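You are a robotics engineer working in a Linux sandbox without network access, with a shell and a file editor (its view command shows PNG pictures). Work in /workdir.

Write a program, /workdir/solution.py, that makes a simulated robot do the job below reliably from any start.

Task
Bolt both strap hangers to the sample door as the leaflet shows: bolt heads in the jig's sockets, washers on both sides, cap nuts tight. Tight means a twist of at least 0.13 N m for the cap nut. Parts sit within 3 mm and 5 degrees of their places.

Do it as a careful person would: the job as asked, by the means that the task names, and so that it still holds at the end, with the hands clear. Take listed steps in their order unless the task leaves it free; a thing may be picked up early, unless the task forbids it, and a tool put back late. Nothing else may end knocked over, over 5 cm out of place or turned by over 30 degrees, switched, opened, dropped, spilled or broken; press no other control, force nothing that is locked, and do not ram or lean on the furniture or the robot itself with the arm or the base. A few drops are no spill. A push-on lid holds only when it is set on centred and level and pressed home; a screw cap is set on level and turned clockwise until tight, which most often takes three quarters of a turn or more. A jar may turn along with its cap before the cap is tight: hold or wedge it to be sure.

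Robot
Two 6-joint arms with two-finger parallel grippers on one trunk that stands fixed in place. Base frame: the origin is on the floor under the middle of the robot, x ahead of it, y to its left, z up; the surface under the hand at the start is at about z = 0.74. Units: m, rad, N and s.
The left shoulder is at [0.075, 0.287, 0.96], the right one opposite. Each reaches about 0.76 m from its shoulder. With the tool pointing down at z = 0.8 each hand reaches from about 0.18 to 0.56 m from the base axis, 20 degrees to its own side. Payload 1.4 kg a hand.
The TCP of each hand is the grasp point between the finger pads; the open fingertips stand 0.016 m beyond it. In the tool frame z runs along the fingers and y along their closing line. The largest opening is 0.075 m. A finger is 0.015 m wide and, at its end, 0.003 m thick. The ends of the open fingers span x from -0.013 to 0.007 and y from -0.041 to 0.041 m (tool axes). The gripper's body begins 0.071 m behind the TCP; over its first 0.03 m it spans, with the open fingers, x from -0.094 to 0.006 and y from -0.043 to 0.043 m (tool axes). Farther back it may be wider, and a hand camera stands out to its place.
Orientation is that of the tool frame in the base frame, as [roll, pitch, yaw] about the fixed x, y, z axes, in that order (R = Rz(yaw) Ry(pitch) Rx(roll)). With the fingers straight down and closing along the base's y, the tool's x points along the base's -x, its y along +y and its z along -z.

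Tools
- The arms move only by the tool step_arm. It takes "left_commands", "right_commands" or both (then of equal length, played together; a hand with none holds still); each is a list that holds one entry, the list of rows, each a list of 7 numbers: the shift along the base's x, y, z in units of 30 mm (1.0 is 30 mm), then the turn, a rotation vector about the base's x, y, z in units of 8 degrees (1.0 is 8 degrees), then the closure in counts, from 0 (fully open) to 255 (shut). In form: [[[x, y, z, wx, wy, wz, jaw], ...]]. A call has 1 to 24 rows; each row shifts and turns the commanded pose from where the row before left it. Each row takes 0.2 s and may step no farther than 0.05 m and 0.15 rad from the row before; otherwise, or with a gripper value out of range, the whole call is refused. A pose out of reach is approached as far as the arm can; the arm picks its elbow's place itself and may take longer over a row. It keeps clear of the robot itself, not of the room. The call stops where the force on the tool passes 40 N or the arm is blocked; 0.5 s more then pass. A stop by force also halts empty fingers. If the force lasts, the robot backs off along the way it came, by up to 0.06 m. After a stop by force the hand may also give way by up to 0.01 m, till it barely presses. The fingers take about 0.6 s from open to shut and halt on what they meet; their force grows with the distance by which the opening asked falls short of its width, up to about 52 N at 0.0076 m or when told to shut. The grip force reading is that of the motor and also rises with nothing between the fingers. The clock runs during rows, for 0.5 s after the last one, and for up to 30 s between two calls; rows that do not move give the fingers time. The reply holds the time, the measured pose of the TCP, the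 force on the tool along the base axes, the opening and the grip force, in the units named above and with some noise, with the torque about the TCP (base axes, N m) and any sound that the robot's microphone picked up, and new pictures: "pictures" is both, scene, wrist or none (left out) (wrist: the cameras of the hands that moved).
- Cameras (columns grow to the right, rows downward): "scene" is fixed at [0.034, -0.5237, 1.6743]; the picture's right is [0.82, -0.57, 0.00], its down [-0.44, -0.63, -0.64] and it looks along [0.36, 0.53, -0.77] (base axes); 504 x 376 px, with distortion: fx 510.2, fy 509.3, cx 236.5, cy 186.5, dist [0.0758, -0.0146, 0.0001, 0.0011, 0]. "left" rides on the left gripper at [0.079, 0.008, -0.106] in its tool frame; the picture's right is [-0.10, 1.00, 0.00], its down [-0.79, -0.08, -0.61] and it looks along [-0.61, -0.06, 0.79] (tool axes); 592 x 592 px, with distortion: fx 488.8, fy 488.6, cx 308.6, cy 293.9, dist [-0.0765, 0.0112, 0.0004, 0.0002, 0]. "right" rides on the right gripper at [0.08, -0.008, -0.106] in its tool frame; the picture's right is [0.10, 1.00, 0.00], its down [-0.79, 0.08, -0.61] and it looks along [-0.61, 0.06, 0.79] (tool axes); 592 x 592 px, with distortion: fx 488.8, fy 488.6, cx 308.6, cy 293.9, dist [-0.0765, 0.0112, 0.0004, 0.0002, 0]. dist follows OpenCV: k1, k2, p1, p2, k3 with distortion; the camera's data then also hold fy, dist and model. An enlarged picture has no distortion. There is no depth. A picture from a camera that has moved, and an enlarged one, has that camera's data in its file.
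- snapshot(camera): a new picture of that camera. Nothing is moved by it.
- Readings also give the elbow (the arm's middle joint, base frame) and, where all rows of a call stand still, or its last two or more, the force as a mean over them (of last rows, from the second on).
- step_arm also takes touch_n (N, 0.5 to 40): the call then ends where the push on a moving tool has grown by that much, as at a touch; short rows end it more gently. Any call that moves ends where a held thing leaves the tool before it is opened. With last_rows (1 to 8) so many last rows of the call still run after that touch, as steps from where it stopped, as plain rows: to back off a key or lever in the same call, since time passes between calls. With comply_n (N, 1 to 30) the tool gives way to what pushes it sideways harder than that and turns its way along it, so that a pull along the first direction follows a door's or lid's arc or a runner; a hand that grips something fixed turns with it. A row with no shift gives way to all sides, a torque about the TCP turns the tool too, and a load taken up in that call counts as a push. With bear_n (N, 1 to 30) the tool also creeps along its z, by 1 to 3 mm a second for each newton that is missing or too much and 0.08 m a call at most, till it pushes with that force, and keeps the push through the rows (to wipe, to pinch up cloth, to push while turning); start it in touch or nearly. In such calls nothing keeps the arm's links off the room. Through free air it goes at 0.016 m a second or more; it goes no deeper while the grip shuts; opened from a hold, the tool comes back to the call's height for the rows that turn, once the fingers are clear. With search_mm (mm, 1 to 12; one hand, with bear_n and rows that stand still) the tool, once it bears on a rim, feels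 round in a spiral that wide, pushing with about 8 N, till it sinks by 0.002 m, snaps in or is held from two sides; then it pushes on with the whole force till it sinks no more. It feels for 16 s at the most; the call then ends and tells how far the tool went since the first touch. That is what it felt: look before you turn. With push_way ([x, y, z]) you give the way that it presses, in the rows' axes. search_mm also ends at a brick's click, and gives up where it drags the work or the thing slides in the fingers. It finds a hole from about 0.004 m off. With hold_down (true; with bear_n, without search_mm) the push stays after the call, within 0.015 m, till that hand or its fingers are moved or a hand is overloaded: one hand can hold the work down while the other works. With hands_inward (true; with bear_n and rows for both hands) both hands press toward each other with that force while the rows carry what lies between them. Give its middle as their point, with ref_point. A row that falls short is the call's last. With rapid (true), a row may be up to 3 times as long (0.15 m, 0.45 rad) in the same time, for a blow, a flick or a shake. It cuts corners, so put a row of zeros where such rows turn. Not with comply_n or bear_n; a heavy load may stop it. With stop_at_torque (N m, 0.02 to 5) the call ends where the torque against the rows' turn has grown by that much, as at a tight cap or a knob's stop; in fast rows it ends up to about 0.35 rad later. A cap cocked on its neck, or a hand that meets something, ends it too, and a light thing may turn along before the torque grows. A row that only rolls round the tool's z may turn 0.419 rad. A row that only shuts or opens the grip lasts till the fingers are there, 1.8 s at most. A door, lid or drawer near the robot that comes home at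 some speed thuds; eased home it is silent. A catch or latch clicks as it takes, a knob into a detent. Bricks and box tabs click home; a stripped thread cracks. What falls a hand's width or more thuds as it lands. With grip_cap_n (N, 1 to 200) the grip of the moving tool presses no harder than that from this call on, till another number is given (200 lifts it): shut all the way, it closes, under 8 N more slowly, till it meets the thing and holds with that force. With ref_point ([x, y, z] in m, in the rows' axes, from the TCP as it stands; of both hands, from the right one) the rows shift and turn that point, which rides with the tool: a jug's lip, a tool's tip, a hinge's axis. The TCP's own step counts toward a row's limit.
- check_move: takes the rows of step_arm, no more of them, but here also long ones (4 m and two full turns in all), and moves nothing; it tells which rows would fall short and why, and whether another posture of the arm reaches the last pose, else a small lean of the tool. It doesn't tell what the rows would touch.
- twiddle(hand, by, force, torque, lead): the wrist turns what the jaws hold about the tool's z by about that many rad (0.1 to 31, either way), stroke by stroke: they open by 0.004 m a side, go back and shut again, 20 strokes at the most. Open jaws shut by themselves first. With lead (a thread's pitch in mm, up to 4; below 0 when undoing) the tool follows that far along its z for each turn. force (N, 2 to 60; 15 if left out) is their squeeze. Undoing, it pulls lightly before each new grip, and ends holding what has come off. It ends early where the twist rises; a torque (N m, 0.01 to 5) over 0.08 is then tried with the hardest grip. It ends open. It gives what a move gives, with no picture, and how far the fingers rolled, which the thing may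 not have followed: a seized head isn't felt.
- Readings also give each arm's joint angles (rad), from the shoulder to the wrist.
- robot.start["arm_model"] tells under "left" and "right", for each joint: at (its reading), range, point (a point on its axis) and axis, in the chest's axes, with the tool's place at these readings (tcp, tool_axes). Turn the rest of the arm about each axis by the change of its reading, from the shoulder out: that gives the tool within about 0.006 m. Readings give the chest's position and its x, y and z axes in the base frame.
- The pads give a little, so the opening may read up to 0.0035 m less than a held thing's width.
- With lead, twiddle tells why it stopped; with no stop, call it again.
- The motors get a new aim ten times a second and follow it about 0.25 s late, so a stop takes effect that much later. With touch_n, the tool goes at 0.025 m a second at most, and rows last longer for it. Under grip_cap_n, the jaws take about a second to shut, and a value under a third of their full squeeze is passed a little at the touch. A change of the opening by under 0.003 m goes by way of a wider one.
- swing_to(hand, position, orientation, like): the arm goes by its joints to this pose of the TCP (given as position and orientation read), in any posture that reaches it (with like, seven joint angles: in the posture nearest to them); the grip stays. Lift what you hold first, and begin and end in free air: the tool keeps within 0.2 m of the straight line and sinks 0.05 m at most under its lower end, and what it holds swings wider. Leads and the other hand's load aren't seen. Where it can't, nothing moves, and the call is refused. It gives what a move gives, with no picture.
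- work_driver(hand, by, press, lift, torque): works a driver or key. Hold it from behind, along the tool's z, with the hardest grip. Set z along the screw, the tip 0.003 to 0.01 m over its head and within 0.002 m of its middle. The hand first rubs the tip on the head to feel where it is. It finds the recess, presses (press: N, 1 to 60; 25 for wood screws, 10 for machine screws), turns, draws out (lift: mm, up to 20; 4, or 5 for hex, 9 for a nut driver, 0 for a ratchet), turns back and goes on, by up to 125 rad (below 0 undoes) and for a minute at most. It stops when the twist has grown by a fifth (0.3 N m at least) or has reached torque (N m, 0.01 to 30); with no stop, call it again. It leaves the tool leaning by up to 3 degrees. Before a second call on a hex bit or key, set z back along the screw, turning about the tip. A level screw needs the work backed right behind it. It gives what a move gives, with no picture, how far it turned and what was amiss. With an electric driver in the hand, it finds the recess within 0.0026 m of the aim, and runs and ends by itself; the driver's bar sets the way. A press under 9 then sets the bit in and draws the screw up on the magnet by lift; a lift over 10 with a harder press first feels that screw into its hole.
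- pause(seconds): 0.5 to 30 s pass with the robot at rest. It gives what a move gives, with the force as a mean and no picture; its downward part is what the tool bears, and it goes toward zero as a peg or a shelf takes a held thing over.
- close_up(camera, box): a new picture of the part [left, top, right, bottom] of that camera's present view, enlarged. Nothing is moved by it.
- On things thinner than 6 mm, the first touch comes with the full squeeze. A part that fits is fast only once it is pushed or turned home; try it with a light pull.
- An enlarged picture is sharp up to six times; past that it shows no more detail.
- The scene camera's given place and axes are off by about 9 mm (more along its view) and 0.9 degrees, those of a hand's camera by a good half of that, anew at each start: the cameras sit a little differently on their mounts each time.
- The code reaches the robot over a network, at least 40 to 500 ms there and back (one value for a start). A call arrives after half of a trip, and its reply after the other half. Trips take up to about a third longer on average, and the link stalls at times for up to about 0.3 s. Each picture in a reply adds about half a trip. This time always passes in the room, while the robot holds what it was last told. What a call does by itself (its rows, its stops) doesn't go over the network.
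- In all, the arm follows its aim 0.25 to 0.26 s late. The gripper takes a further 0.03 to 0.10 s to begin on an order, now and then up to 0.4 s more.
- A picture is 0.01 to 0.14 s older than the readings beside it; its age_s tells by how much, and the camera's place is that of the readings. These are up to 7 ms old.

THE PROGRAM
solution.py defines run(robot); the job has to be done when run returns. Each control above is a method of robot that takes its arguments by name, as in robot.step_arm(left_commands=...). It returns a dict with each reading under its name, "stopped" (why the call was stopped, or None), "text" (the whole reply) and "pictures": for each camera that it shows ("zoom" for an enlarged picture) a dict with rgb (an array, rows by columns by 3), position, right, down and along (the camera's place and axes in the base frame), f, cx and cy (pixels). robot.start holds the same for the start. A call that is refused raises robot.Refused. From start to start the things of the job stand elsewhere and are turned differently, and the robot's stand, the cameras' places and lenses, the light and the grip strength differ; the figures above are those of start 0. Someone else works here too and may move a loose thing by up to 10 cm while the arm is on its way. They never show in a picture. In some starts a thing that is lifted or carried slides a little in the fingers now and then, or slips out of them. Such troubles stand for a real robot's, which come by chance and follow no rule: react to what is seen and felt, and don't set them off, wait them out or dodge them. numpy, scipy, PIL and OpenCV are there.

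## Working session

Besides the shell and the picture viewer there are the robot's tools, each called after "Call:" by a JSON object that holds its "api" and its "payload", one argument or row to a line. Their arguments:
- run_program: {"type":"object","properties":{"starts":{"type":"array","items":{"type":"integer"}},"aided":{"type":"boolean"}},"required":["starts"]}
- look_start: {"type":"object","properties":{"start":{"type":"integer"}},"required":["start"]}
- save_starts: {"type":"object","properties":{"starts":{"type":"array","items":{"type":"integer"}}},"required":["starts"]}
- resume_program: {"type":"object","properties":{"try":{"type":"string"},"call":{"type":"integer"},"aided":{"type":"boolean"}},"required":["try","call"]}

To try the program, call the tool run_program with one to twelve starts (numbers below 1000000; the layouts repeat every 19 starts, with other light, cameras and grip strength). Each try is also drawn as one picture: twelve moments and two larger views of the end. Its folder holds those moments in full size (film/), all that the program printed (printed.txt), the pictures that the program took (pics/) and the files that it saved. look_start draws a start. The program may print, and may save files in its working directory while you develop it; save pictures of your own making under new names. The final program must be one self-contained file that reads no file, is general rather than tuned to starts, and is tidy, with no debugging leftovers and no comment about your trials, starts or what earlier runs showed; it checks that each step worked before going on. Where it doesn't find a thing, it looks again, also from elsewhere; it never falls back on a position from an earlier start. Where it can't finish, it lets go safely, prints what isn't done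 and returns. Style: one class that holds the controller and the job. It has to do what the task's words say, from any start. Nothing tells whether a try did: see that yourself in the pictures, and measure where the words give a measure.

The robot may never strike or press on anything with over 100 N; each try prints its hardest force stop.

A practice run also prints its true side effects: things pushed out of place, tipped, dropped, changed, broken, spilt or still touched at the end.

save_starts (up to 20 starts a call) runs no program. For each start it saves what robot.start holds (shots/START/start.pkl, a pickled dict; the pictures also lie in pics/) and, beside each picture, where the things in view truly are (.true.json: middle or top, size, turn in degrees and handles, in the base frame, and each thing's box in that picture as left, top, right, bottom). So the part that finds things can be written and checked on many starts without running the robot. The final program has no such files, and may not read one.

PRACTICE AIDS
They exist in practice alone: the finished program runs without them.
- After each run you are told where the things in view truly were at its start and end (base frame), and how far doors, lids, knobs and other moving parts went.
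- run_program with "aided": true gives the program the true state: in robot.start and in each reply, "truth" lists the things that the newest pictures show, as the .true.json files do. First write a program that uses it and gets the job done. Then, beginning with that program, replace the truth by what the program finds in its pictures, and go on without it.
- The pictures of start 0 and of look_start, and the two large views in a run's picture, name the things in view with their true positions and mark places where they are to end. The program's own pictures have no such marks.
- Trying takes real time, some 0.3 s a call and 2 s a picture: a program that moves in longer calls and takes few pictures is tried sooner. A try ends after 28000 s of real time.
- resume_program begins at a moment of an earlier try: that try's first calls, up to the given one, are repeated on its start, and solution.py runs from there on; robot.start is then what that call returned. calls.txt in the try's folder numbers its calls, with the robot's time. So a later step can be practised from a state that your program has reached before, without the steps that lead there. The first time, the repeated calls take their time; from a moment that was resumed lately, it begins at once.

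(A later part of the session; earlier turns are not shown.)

```bash
cd /workdir && ls && ls runs | tail -20 && wc -l src/*.py && cat src/a_geo.py
```

```text
build.sh
dev
pics
runs
shots
solution.py
src
start0
tmp
009_start3
010_start0
010_start1
010_start2
011_start1
011_start2
011_start3
012_start0
012_start1
012_start12
012_start2
012_start3
013_start0
013_start1
013_start12
013_start2
014_start0
014_start12
014_start2
014_start5
  387 src/a_geo.py
  182 src/b_model.py
  418 src/c_control.py
  319 src/d_job.py
  136 src/dev.py
   54 src/scenario.py
 1496 total
"""Bolts two strap hangers to the sample door in the order of the leaflet.

The arms are soft and their readings are off, so the program keeps one running estimate of the
arms' errors and of where each thing is, and corrects it by matching the things' edges in every
picture. Parts are lined up by short pulses of the wrist and lowered by the shoulder alone.
"""
from functools import partial
from types import SimpleNamespace as Record

import cv2
import numpy as np
from scipy.spatial import ConvexHull
from scipy.spatial.transform import Rotation

MM = 0.001
MRAD = 0.001
DEG = np.pi / 180
UP = np.array([0.0, 0.0, 1.0])


# ---------------------------------------------------------------- poses

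def turn(vector):
    """Rotation matrix of a rotation vector."""
    return cv2.Rodrigues(np.array(vector, float))[0]


def turn_vector(matrix):
    return Rotation.from_matrix(matrix[:3, :3]).as_rotvec()


def pose(place=(0, 0, 0), rotation=(0, 0, 0)):
    """4x4 pose from a place and a rotation vector or matrix."""
    out = np.eye(4)
    out[:3, :3] = rotation if np.ndim(rotation) == 2 else turn(rotation)
    out[:3, 3] = place
    return out


def flat(x=0.0, y=0.0, z=0.0, yaw=0.0):
    """A level pose."""
    return pose((x, y, z), (0, 0, yaw))


def inverse(T):
    return pose(-T[:3, :3].T @ T[:3, 3], T[:3, :3].T)


def apply(T, points):
    return np.asarray(points, float) @ T[:3, :3].T + T[:3, 3]


def shifted(T, by):
    return pose(T[:3, 3] + by, T[:3, :3])


def raised(T, by):
    return shifted(T, by * UP)


def difference(goal, T):
    """The shift and the turn, in the outer frame's axes, that bring T to the goal."""
    return np.r_[goal[:3, 3] - T[:3, 3], turn_vector(goal[:3, :3] @ T[:3, :3].T)]


def advanced(T, by):
    return pose(T[:3, 3] + by[:3], turn(by[3:]) @ T[:3, :3])


def yaw_of(T):
    return np.arctan2(T[1, 0] - T[0, 1], T[0, 0] + T[1, 1])


def tilt_of(T):
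    return np.arccos(np.clip(T[2, 2], -1, 1))


def wrap(angle, period=2 * np.pi):
    return (angle + period / 2) % period - period / 2


def norm(vectors):
    return np.linalg.norm(vectors, axis=-1)


def twist_map(T):
    """Takes a small motion (shift, turn) in the frame T to the frame that T is given in."""
    x, y, z = T[:3, 3]
    out = np.zeros((6, 6))
    out[:3, :3] = out[3:, 3:] = T[:3, :3]
    out[:3, 3:] = np.array([[0, -z, y], [z, 0, -x], [-y, x, 0]]) @ T[:3, :3]
    return out


def eased(rows):
    """Shares of a way, one for each row, that start and end softly."""
    return (1 - np.cos(np.linspace(0, np.pi, rows + 1)[1:])) / 2


def spread(across, up, tilt, yaw):
    """Six sizes for a pose, from millimetres and degrees."""
    return np.array([across * MM, across * MM, up * MM, tilt * DEG, tilt * DEG, yaw * DEG])


# ---------------------------------------------------------------- shapes

def solid(corners, colour=None, holes=(), outlined=True):
    """A convex piece of a thing, given by its corners in millimetres, less its convex holes."""
    corners = np.asarray(corners, float) * MM
    hull = ConvexHull(corners)
    edges = []
    for i, others in enumerate(hull.neighbors):
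        for k, j in enumerate(others):
            first, second = hull.equations[i, :3], hull.equations[j, :3]
            if j > i and first @ second < 0.9999:
                a, b = corners[np.delete(hull.simplices[i], k)]
                cuts = np.linspace(a, b, int(norm(b - a) / (8 * MM)) * outlined + 2)
                edges += [(p, q, first, second) for p, q in zip(cuts, cuts[1:])]
    edges = np.array(edges)
    middle = (corners.min(0) + corners.max(0)) / 2
    return Record(corners=corners, colour=colour, holes=holes, outlined=outlined, middle=middle,
                  radius=norm(corners - middle).max(), edges=edges,
                  planes=np.unique(hull.equations.round(7), axis=0),
                  sharp=(edges[:, 2] * edges[:, 3]).sum(1) < 0.75)


def box(xs, ys, zs, *args, **options):
    return solid([(x, y, z) for x in xs for y in ys for z in zs], *args, **options)


def lathe(profile, *args, at=(0, 0), sides=28, **options):
    """An upright round piece from (radius, height) pairs."""
    angles = np.arange(sides) * 2 * np.pi / sides
    grow = 1 + (np.pi / sides) ** 2 / 3
    return solid([(at[0] + grow * r * np.cos(a), at[1] + grow * r * np.sin(a), z)
                  for r, z in profile for a in angles], *args, **options)


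def hexagon(profile, *args, at=(0, 0), faces=(), **options):
    """An upright six-sided piece from (width across flats, height) pairs; two flats face along y."""
    corners = [(w / 3 ** 0.5, a, z) for w, z in profile for a in range(0, 360, 60)]
    corners += [(r, a, z) for r, z in faces for a in range(0, 360, 15)]
    return solid([(at[0] + r * np.cos(a * DEG), at[1] + r * np.sin(a * DEG), z) for r, a, z in corners],
                 *args, **options)


def visible_edges(piece, eye):
    """The two ends of each edge that shows from the eye unless something hides it."""
    facing = np.einsum("eij,ej->ei", piece.edges[:, 2:], eye - piece.edges[:, 0]) > 0
    shown = (facing[:, 0] != facing[:, 1]) | (facing[:, 0] & piece.sharp)
    return np.concatenate([piece.edges[shown, :2]] + [h.edges[h.sharp, :2] for h in piece.holes])


def span(piece, eye, rays, grown=0.0):
    """Where each ray enters and leaves a convex piece, and through which planes."""
    slope = rays @ piece.planes[:, :3].T + 1e-12
    reach = (grown - piece.planes[:, :3] @ eye - piece.planes[:, 3]) / slope
    enter, leave = np.where(slope < 0, reach, -np.inf), np.where(slope > 0, reach, np.inf)
    return enter.max(1), leave.min(1), enter.argmax(1), leave.argmin(1)


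def hit(piece, eye, rays):
    """Depth and surface normal where each ray meets a piece."""
    depth, leave, plane, _ = span(piece, eye, rays)
    normal = piece.planes[plane, :3]
    for hole in piece.holes:
        begin, end, _, wall = span(hole, eye, rays, 1e-5)
        inside = (begin <= depth) & (depth < end)
        depth = np.where(inside, end, depth)
        normal[inside] = -hole.planes[wall[inside], :3]
    return np.where((depth < leave) & (depth > 0), depth, np.inf), normal


def cast(scene, rays):
    """Depth, expected colour and body along each ray; a body has solids and a pose in the camera."""
    depth, owner = np.full(len(rays), np.inf), np.full(len(rays), -1)
    colour = np.full((len(rays), 3), 100.0)
    units = rays / norm(rays)[:, None]
    for index, body in enumerate(scene):
        eye = inverse(body.pose)[:3, 3]
        for piece in body.solids:
            middle = apply(body.pose, piece.middle)
            miss = middle @ middle - np.maximum(units @ middle, 0) ** 2
            near = np.flatnonzero(miss < piece.radius ** 2)
            if len(near):
                reach, normal = hit(piece, eye, rays[near] @ body.pose[:3, :3])
                front = reach < depth[near]
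                near, light = near[front], 0.42 + 0.58 * np.maximum(normal[front] @ body.up, 0)
                depth[near], owner[near] = reach[front], index
                colour[near] = np.maximum(np.outer(light, piece.colour), 22)
    return depth, colour, owner


# ---------------------------------------------------------------- pictures

def read_picture(data):
    """A picture without distortion, with its pinhole model and the camera's pose as read."""
    focal = np.array([data["f"], data.get("fy", data["f"])], float)
    centre = np.array([data["cx"], data["cy"]], float) - 0.5
    rgb = np.ascontiguousarray(data["rgb"]).astype(np.float32)
    if data.get("dist") is not None:
        K = np.diag([*focal, 1.0])
        K[:2, 2] = centre
        maps = cv2.initUndistortRectifyMap(K, np.asarray(data["dist"], float), None, K,
                                           rgb.shape[1::-1], cv2.CV_32FC1)
        rgb = np.maximum(cv2.remap(rgb, *maps, cv2.INTER_CUBIC, borderMode=cv2.BORDER_REPLICATE), 0)
    u, _, v = np.linalg.svd(np.array([data["right"], data["down"], data["along"]], float).T)
    return Record(rgb=rgb, focal=focal, centre=centre, size=np.array(rgb.shape[1::-1]),
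                  read=pose(data["position"], u @ v))


def project(picture, points):
    points = np.asarray(points, float)
    return points[..., :2] / np.maximum(points[..., 2:], 1e-3) * picture.focal + picture.centre


def rays_through(picture, pixels):
    return np.c_[(pixels - picture.centre) / picture.focal, np.ones(len(pixels))]


def in_frame(picture, pixels, margin=4):
    return ((pixels > margin) & (pixels < picture.size - 1 - margin)).all(-1)


def sample(image, pixels):
    """The image's values at a 2D array of pixel positions."""
    return cv2.remap(image, np.asarray(pixels, np.float32), None, cv2.INTER_LINEAR,
                     borderMode=cv2.BORDER_REPLICATE)


def contrast(first, second):
    return 2 * (second - first) / (first + second + 12)


def subset(record, chosen):
    return Record(**{name: value[chosen] for name, value in vars(record).items()})


def edge_points(picture, piece, T, spacing=5.0, most=200):
    """Evenly spaced points on a piece's edges, in the camera's frame, and the edges' directions."""
    ends = apply(T, visible_edges(piece, inverse(T)[:3, 3]))
    pixels = project(picture, ends)
    shown = (ends[..., 2] > 0.03).all(1) & in_frame(picture, pixels).any(1)
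    ends, run = ends[shown], pixels[shown, 1] - pixels[shown, 0]
    length = norm(run) + 1e-9
    total = np.cumsum(length)
    step = max(spacing, length.sum() / most)
    marks = np.arange(step / 2, length.sum() - 1e-6, step)
    edge = np.searchsorted(total, marks)
    rest = ((total[edge] - marks) / length[edge])[:, None]
    return ends[edge, 0] * rest + ends[edge, 1] * (1 - rest), run[edge] / length[edge, None]


def outline(picture, scene):
    """Points on the edges that a picture should show, with the step in colour across each."""
    points, along, owner = [np.zeros((0, 3))], [np.zeros((0, 2))], [np.zeros(0, int)]
    for index, body in enumerate(scene):
        for piece in body.solids:
            if body.outlined and piece.outlined:
                found, way = edge_points(picture, piece, body.pose)
                points.append(found)
                along.append(way)
                owner.append(np.full(len(found), index))
    points, along, owner = map(np.concatenate, (points, along, owner))
    pixels, across = project(picture, points), along[:, ::-1] * (-1, 1)
    scale = picture.focal[0] * MM / points[:, 2]
    aside = across * np.maximum(1.8, 0.3 * scale)[:, None]
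    depth, colour, met = cast(scene, rays_through(picture, np.r_[pixels, pixels - aside, pixels + aside]))
    depth, colour, met = depth.reshape(3, -1), colour.reshape(3, -1, 3), met.reshape(3, -1)
    step = contrast(colour[1], colour[2])
    by_robot = np.array([body.of_robot for body in scene] + [False])[met[1:]].any(0)
    murky = by_robot & (colour[1:].max((0, 2)) < 65)
    x, y = (points[:, :2] / points[:, 2:]).T
    near, zero = 1 / points[:, 2], np.zeros(len(points))
    motion = np.stack([np.stack([near, zero, -x * near, -x * y, 1 + x * x, -y], 1) * picture.focal[0],
                       np.stack([zero, near, -y * near, -1 - y * y, x * y, x], 1) * picture.focal[1]], 1)
    marks = Record(points=points, pixels=pixels, along=along, across=across, owner=owner, step=step,
                   scale=scale, motion=motion)
    return subset(marks, (depth[0] > points[:, 2] - 0.4 * MM) & (norm(step) > 0.45) & ~murky
                  & in_frame(picture, pixels))


def edge_candidates(picture, marks, reach, count=4):
    """Offsets and strengths of the best matching edges on each mark's normal."""
    offsets = np.arange(-reach - 3, reach + 4)
    line = marks.pixels[:, None] + marks.across[:, None] * offsets[:, None]
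    profile = sum(sample(picture.rgb, line + marks.along[:, None] * k) for k in range(-2, 3)) / 5
    before = (profile[:, :-4] + 2 * profile[:, 1:-3]) / 3
    after = (2 * profile[:, 3:-1] + profile[:, 4:]) / 3
    expected = norm(marks.step)[:, None]
    way = marks.step / expected
    slope = np.einsum("nkc,nc->nk", after - before, way)
    strength = np.einsum("nkc,nc->nk", contrast(before, after), way)[:, 1:-1] / (0.6 * expected)
    left, middle, right = slope[:, :-2], slope[:, 1:-1], slope[:, 2:]
    strength = np.where((middle >= left) & (middle > right) & (strength > 0.2), strength, 0)
    place = offsets[3:-3] + 0.5 * (right - left) / np.maximum(2 * middle - left - right, 1e-3)
    best = np.argsort(-strength, axis=1)[:, :count]
    return np.take_along_axis(place, best, 1), np.minimum(np.take_along_axis(strength, best, 1), 1)


def rough_match(picture, marks, covariance, slack):
    """The likely motion, of about slack pixels at most, that lays the marks best on edges."""
    random = np.random.default_rng(0)
    marks = subset(marks, random.permutation(len(marks.pixels))[:140])
    effect = np.einsum("nai,naj->ij", marks.motion, marks.motion) / len(marks.pixels)
    covariance = np.linalg.solve(np.eye(6) + covariance @ effect / slack ** 2, covariance)
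    modes = np.sqrt(np.abs(np.linalg.eigvals(covariance @ effect)))
    if modes.max() < 2.5:
        return np.zeros(6)
    expected = marks.step / norm(marks.step)[:, None] ** 2
    weights = [(marks.across[:, k, None] * expected).astype(np.float32) for k in (0, 1)]
    levels = [np.log(picture.rgb + 6)]
    while len(levels) < 3 and modes.max() > 2 ** (len(levels) + 1):
        levels.append(cv2.pyrDown(levels[-1]))

    def draw(matrix, count):
        return random.multivariate_normal(np.zeros(6), (matrix + matrix.T) / 2, count,
                                          method="eigh", check_valid="ignore")

    tries = draw(1.5 * covariance, int(min(4000, 60 * np.prod(1 + modes / 2 ** len(levels)))))
    for level in reversed(range(len(levels))):
        smooth = cv2.GaussianBlur(levels[level], (0, 0), 2)
        slopes = [cv2.Sobel(smooth, -1, 1 - k, k, scale=5 / 8) for k in (0, 1)]
        local = np.linalg.solve(np.eye(6) + covariance @ effect / (1.2 * 2 ** level) ** 2, covariance) / 2
        for _ in range(3):
            moves = (tries @ marks.motion.reshape(-1, 6).T).reshape(len(tries), -1, 2)
            pixels = ((marks.pixels + moves) / 2 ** level).astype(np.float32)
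            answer = sum(np.einsum("knc,nc->kn", sample(s, pixels), w) for s, w in zip(slopes, weights))
            best = tries[np.argsort(-np.clip(answer, -0.1, 0.5).mean(1))[:16]]
            tries = np.r_[best, best[random.integers(0, 16, 250)] + draw(local, 250)]
    return best[0]


def fine_match(marks, offsets, strengths, covariance, present, widths):
    """Fits the bodies' motions to the candidate edges, ever less willing to heed distant ones.

    Gives the pull on the motions, the information about them and each mark's weight.
    """
    rows = np.arange(len(offsets))
    effect = np.zeros((len(rows), len(present) // 6, 6))
    effect[rows, marks.owner] = np.einsum("na,nai->ni", marks.across, marks.motion)
    effect = effect.reshape(len(rows), -1)
    offsets, motion = offsets + (effect @ present)[:, None], present
    for width in widths:
        width = np.hypot(width, 0.08 * marks.scale)
        fits = strengths ** 2 * np.exp(-0.5 * ((offsets - (effect @ motion)[:, None]) / width[:, None]) ** 2)
        weights = fits.max(1) / (fits.max(1) + 0.1)
        weighted = effect.T * weights / width ** 2
        information = weighted @ effect
        pull = np.linalg.solve(np.eye(len(present)) + information @ covariance,
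                               weighted @ offsets[rows, fits.argmax(1)])
        motion = covariance @ pull
    return pull, information, weights


def match_limits(picture, points):
    """Covariance of the error that blur, light and an inexact model leave in a body's match."""
    middle = points.mean(0)
    distance, size = norm(middle), np.sqrt(points.var(0).sum()) + MM
    blur = 0.25 * distance / picture.focal[0] + 0.03 * MM
    facing = twist_map(pose(middle, np.cross(UP, middle) / distance))
    spreads = np.r_[[2 * blur + 0.002 * size] * 2, distance * (0.5 * blur / size + 0.001),
                    [blur / size + 0.001] * 3]
    return facing * spreads ** 2 @ facing.T


def relief(rgb, valid, width):
    """Brightness and warmth of colour, each less its local mean."""
    logs = np.log(rgb + 6)
    mask = valid.astype(np.float32)[..., None]
    features = np.dstack([logs.mean(2), 1.5 * (logs[..., 0] - logs[..., 2])]).astype(np.float32) * mask
    weight = cv2.GaussianBlur(mask, (0, 0), width)[..., None] + 1e-6
    return (features - cv2.GaussianBlur(features, (0, 0), width) / weight) * mask


def likeness(image, valid, pattern):
    """How well the pattern fits when it is centred on each pixel of the image."""
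    def slide(values, kernel):
        return cv2.filter2D(values.astype(np.float32), -1, kernel, borderType=cv2.BORDER_CONSTANT)

    energy = (pattern ** 2).sum(2)
    area = cv2.dilate((energy > 0.01).astype(np.float32), np.ones((5, 5)))
    product = sum(slide(image[..., k], pattern[..., k]) for k in (0, 1))
    shown = np.maximum(slide(valid, energy), 0.6 * energy.sum())
    return product / np.sqrt(shown * (np.abs(slide((image ** 2).sum(2), area)) + 0.1 * energy.sum()))
```

```bash
cd /workdir && cat src/b_model.py
```

```text
# ---------------------------------------------------------------- the things, in millimetres

BLACK, BRASS, GREY = (26, 24, 26), (135, 98, 20), (112, 112, 116)
WOOD, DARK_WOOD, BENCH = (180, 146, 105), (58, 47, 42), (135, 115, 90)
GRIPPER, SHADE = (45, 40, 36), (28, 26, 24)
TABLE_Z = 0.74
SOCKETS = [(30, -100), (-30, -100), (30, 100), (-30, 100)]
COLUMNS = (72, 24, -24, -72)
PEGS = [(x, y) for x in (25, -30) for y in COLUMNS]
HANDLE_POSTS = [(-68, 0), (68, 0)]
AXLE = (110.3, 0)
HANGER_SLOPE = 9.4 * DEG
DOME = [(8.1, 11.6)] + [(8.1 * np.cos(a), 12.3 + 8.1 * np.sin(a)) for a in np.arange(0, 90, 16) * DEG]

SHAPES = {
    "table": [box((-2000, 2000), (-2000, 2000), (-50, 0), BENCH, outlined=False)],
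    "jig": [box((-144.8, 134.8), (-134.8, 134.8), (0, 10.9), GREY),
            box((-134.9, -115.3), (-119.9, 119.9), (12, 16), WOOD),
            *[box((92.5, 127.9), (y - 17.8, y + 17.8), (12, 22), WOOD) for y in (-100, 100)],
            *[lathe([(12.4, 12), (12.4, 22.9)], BRASS, at=at,
                    holes=[hexagon([(15.1, 21.85), (17.2, 22.9)], at=at),
                           hexagon([(15.1, 17.9), (15.1, 21.85)], at=at)]) for at in SOCKETS]],
    "board": [box((-110, 110), (-95, 95), (0, 12), WOOD,
                  holes=[lathe([(9, 8), (9, 12)], at=(85, y)) for y in COLUMNS]),
              *[lathe([(13.5, 12), (8, 21)], SHADE, at=at, sides=12, outlined=False) for at in PEGS],
              *[lathe([(3.5, 21), (3.5, 24)], WOOD, at=at, sides=12, outlined=False) for at in PEGS]],
    "bolt": [hexagon([(14.3, 0.7), (14.3, 5)], BLACK, faces=[(6.9, 0), (6.9, 5.7)]),
             lathe([(4.45, 5.7), (4.45, 42.5), (0.3, 43.9)], BLACK)],
    "washer": [lathe([(12.44, 0), (12.44, 2.5)], BLACK, holes=[lathe([(5.26, 0), (5.26, 2.5)])])],
    "nut": [hexagon([(17.3, 0), (17.3, 11.6)], BLACK), lathe(DOME, BLACK, sides=20)],
    "door": [box((-100, 100), (-130, 130), (0, 27.5), DARK_WOOD,
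                 holes=[box((-50, 50), (-70, 70), (17.5, 27.5)),
                        *[lathe([(5.66, 0), (5.66, 27.5)], at=(x + 45, y)) for x, y in SOCKETS]]),
             box((-79.5, 79.5), (-6.1, 6.1), (47.8, 59.5), (40, 40, 40)),
             *[lathe([(5.8, 27.5), (5.8, 47.8)], BLACK, at=at) for at in HANDLE_POSTS]],
    "hanger": [box((-50, 126), (-16.1, 16.1), (0, 4.35), BLACK,
                   holes=[lathe([(5.55, 0), (5.55, 4.35)], at=(x, 0)) for x in (-30, 30)]),
               lathe([(27.9, -22), (27.9, -18.5)], BLACK, at=AXLE, sides=40),
               lathe([(21, -18.5), (21, -8.5)], BLACK, at=AXLE, outlined=False),
               lathe([(27.9, -8.5), (27.9, -5.5)], BLACK, at=AXLE, sides=40),
               hexagon([(13.4, 4.35), (13.4, 10.6)], BLACK, at=AXLE)],
    "shadow": [box((-50, 126), (-17, 17), (0, 0.1), SHADE, outlined=False)],
}
FACE_HEIGHTS = {"jig": 12, "board": 20, "door": 27.5, "hanger": 2, "bolt": 4, "washer": 2, "nut": 10}
# The heavy things' weights and centres.
LOADS = {"door": (6.5, np.array([0, 0, 18]) * MM), "hanger": (5.2, np.array([76, 0, -7]) * MM)}
NO_LOAD = (0.0, np.zeros(3))


def resting(kind, x, y, z, yaw):
    """How a thing lies: level, but for a hanger on the bare bench, which rests on its wheel and its end."""
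    if kind == "hanger" and z < TABLE_Z + MM:
        return flat(x, y, z, yaw) @ pose((-50 * MM, 0, 0), (0, -HANGER_SLOPE, 0)) @ flat(50 * MM)
    return flat(x, y, z, yaw)


def bodies(view, placed, outlined=0):
    """Things at poses as a camera has them, the first ones outlined, and the hangers' shadows."""
    def body(solids, T, **marks):
        return Record(solids=solids, pose=view @ T, up=T[2, :3], **marks)

    return ([body(thing.solids, T, outlined=index < outlined, of_robot=thing.kind in ("finger", "hand"))
             for index, (thing, T) in enumerate(placed)]
            + [body(SHAPES["shadow"], flat(*T[:2, 3], TABLE_Z, yaw_of(T)), outlined=False, of_robot=False)
               for thing, T in placed if thing.kind == "hanger"])


# ---------------------------------------------------------------- the arms

def finger(side):
    """A finger in the tool's frame with its pad at y = 0, from (z, farthest x, thickness) cuts."""
    cuts = [(16, -5.5, 2.7), (-12, -26.4, 7.7), (-35, -48, 21), (-58, -94, 32)]
    return [solid([(x, y, z) for z, far, thick in pair for x in (7, far) for y in (0, side * thick)],
                  GRIPPER, outlined=pair[0] == cuts[0]) for pair in zip(cuts, cuts[1:])]


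HAND = [box((-94, 9), (-70, 70), (-100, -60), GRIPPER, outlined=False),
        box((-90, -10), (-36, 36), (-200, -100), GRIPPER, outlined=False)]
FINGERTIP = np.array([7, 0, 16]) * MM
TOOL_DOWN = np.diag([-1.0, 1.0, -1.0])

AXES = np.eye(3)[[2, 1, 1, 1, 0, 2]]
LINKS = np.array([(20, 0, 0), (0, 0, 264), (-60, 0, 245), (0, 0, 74), (0, 0, 0), (44, 0, 166.3)]) * MM
LINK_WEIGHTS = np.array([0, 13.7, 9.8, 4.4, 3.4, 6.4])
LINK_CENTRES = np.array([(0, 0, 0), (0, 0, 130), (-50, 0, 120), (0, 0, 60), (0, 0, 10), (10, 0, 70)]) * MM
LOWEST = np.array([-2.4, -1.45, 0.40, -1.50, -1.50, -2.02])
HIGHEST = np.array([2.4, 2.0, 2.95, 1.50, 1.50, 2.02])
STIFFNESS = np.array([80.0, 80.0, 80.0, 10.0, 10.0, 10.0])

# How far a joint's aim has to lead it before it moves: alone, and for each N m that it carries.
LEAD = np.array([8, 6, 7, 11, 12, 12]) * MRAD
LEAD_PER_LOAD = np.array([0, 1.7, 1.7, 14, 14, 14]) * MRAD
DROOP_PER_LOAD = np.array([0, 0.2, 0.4, 3, 3, 3]) * MRAD
# A pulse of one row moves a joint by PULSE_GAIN times what it has beyond its lead and PULSE_START.
PULSE_START = np.array([7, 15, 8, 2.5, 5.5, 3.5]) * MRAD
PULSE_GAIN = np.array([0.44, 0.7, 0.75, 0.43, 0.42, 0.4])
PULSE_SCATTER = np.array([1.5, 2.2, 3.5, 1.0, 0.8, 1.0]) * MRAD
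BACKLASH = np.array([2.3, 0, 0, 0, 1.1, 1.0]) * MRAD

# The errors of an arm's readings that are estimated, with their first values and spreads.
OFFSET, PLAY, SAG, BASE, WRIST, DRIFT = (slice(6 * k, 6 * k + 6) for k in range(6))
USUAL_SAG = np.array([0, 1, 0.5, 9, 12, 0]) * MRAD
ERROR_SPREADS = np.r_[np.array([12, 12, 15, 45, 45, 45]) * MRAD,
                      np.array([1.6, 0.4, 0.4, 0.7, 1.2, 1.2]) * MRAD,
                      np.array([0.01, 0.6, 1, 4, 8, 3]) * MRAD,
                      spread(5, 4, 0.6, 0.2), spread(1.5, 1.5, 0.2, 0.1), spread(0.3, 0.3, 0.12, 0.12)]


def chain(base, joints):
    """The tool's pose and each joint's frame."""
    frames, T = [], base
    for axis, angle, link in zip(AXES, joints, LINKS):
        T = T @ pose(rotation=axis * angle)
        frames.append(T)
        T = shifted(T, T[:3, :3] @ link)
    return T, np.array(frames)


def jacobian(frames, point):
    """Shift of a point that rides on the tool, and the tool's turn, for a turn of each joint."""
    axes = np.einsum("jab,jb->ja", frames[:, :3, :3], AXES)
    return np.c_[np.cross(axes, point - frames[:, :3, 3]), axes].T


def gravity_torques(base, joints, load):
    """What the arm's own weight and a load in its hand put on each joint."""
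    tool, frames = chain(base, joints)
    centres = np.einsum("jab,jb->ja", frames[:, :3, :3], LINK_CENTRES) + frames[:, :3, 3]
    weights = np.cumsum(LINK_WEIGHTS[::-1])[::-1]
    middles = np.cumsum((centres * LINK_WEIGHTS[:, None])[::-1], 0)[::-1] / weights[:, None]
    return -jacobian(frames, middles)[2] * weights - jacobian(frames, apply(tool, load[1]))[2] * load[0]


def joint_step(tool, frames, goal):
    """The turn of the joints that brings the tool nearer to a goal."""
    weights = np.array([1, 1, 1, 0.25, 0.25, 0.25])
    effect = jacobian(frames, tool[:3, 3]) * weights[:, None]
    step = np.linalg.solve(effect.T @ effect + 1e-5 * np.eye(6), effect.T @ (weights * difference(goal, tool)))
    return step / max(1, np.abs(step).max() / 0.3)


def refined(base, joints, read, turn_noise):
    """Joint angles, which read coarsely, improved by a reading of the tool's pose."""
    tool, frames = chain(base, joints)
    weights = 0.7 * MRAD / np.repeat([0.25 * MM, turn_noise], 3)
    effect = jacobian(frames, tool[:3, 3]) * weights[:, None]
    return joints + np.linalg.solve(effect.T @ effect + np.eye(6), effect.T @ (weights * difference(read, tool)))


def cheapest_turns(effect, miss):
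    """The turns of as few joints as pay, each turn being uncertain, that take out a miss."""
    best, least = np.zeros(6), np.inf
    for choice in range(1, 64):
        used = np.flatnonzero(choice >> np.arange(6) & 1)
        part = effect[:, used]
        power = (part ** 2).sum(0)
        turns = np.linalg.solve(part.T @ part + np.diag(0.02 * power), part.T @ miss)
        cost = ((miss - part @ turns) ** 2).sum() + power @ (PULSE_SCATTER[used] ** 2 + 0.02 * turns ** 2)
        if cost < least:
            best, least = np.zeros(6), cost
            best[used] = turns
    return best


def grip_pose(point, yaw, lean):
    """The tool, leaning out along yaw, with the lowest corner of its pads just short of a point."""
    rotation = turn((0, 0, yaw)) @ turn((0, -lean, 0)) @ TOOL_DOWN
    corner = np.asarray(point) - 2 * MM * np.array([np.cos(yaw), np.sin(yaw), 0])
    return pose(corner - rotation @ FINGERTIP, rotation)




# ---------------------------------------------------------------- the plan

TRAVEL_Z = 0.87
# For each kind of thing: its width in the jaws, and the height of the pads' lowest corner on it.
GRIP_WIDTHS = {"bolt": 8.9 * MM, "washer": 24.9 * MM, "nut": 17.3 * MM, "door": 12.2 * MM, "hanger": 32.2 * MM}
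GRIP_POINTS = {"bolt": (0, 0, 27), "washer": (0, 0, -2.5), "nut": (0, 0, 3), "door": (0, 0, 42), "hanger": (45, 0, -2.5)}
# Heights in the jig.
SOCKET_FLOOR, SOCKET_RIM, HEAD_TOP, BOLT_TIP = 17.9 * MM, 22.9 * MM, 23.6 * MM, 61.9 * MM
DOOR_SEAT, DOOR_TOP, STRAP_TOP, WASHER_TOP = 16 * MM, 43.8 * MM, 48.2 * MM, 50.7 * MM
```

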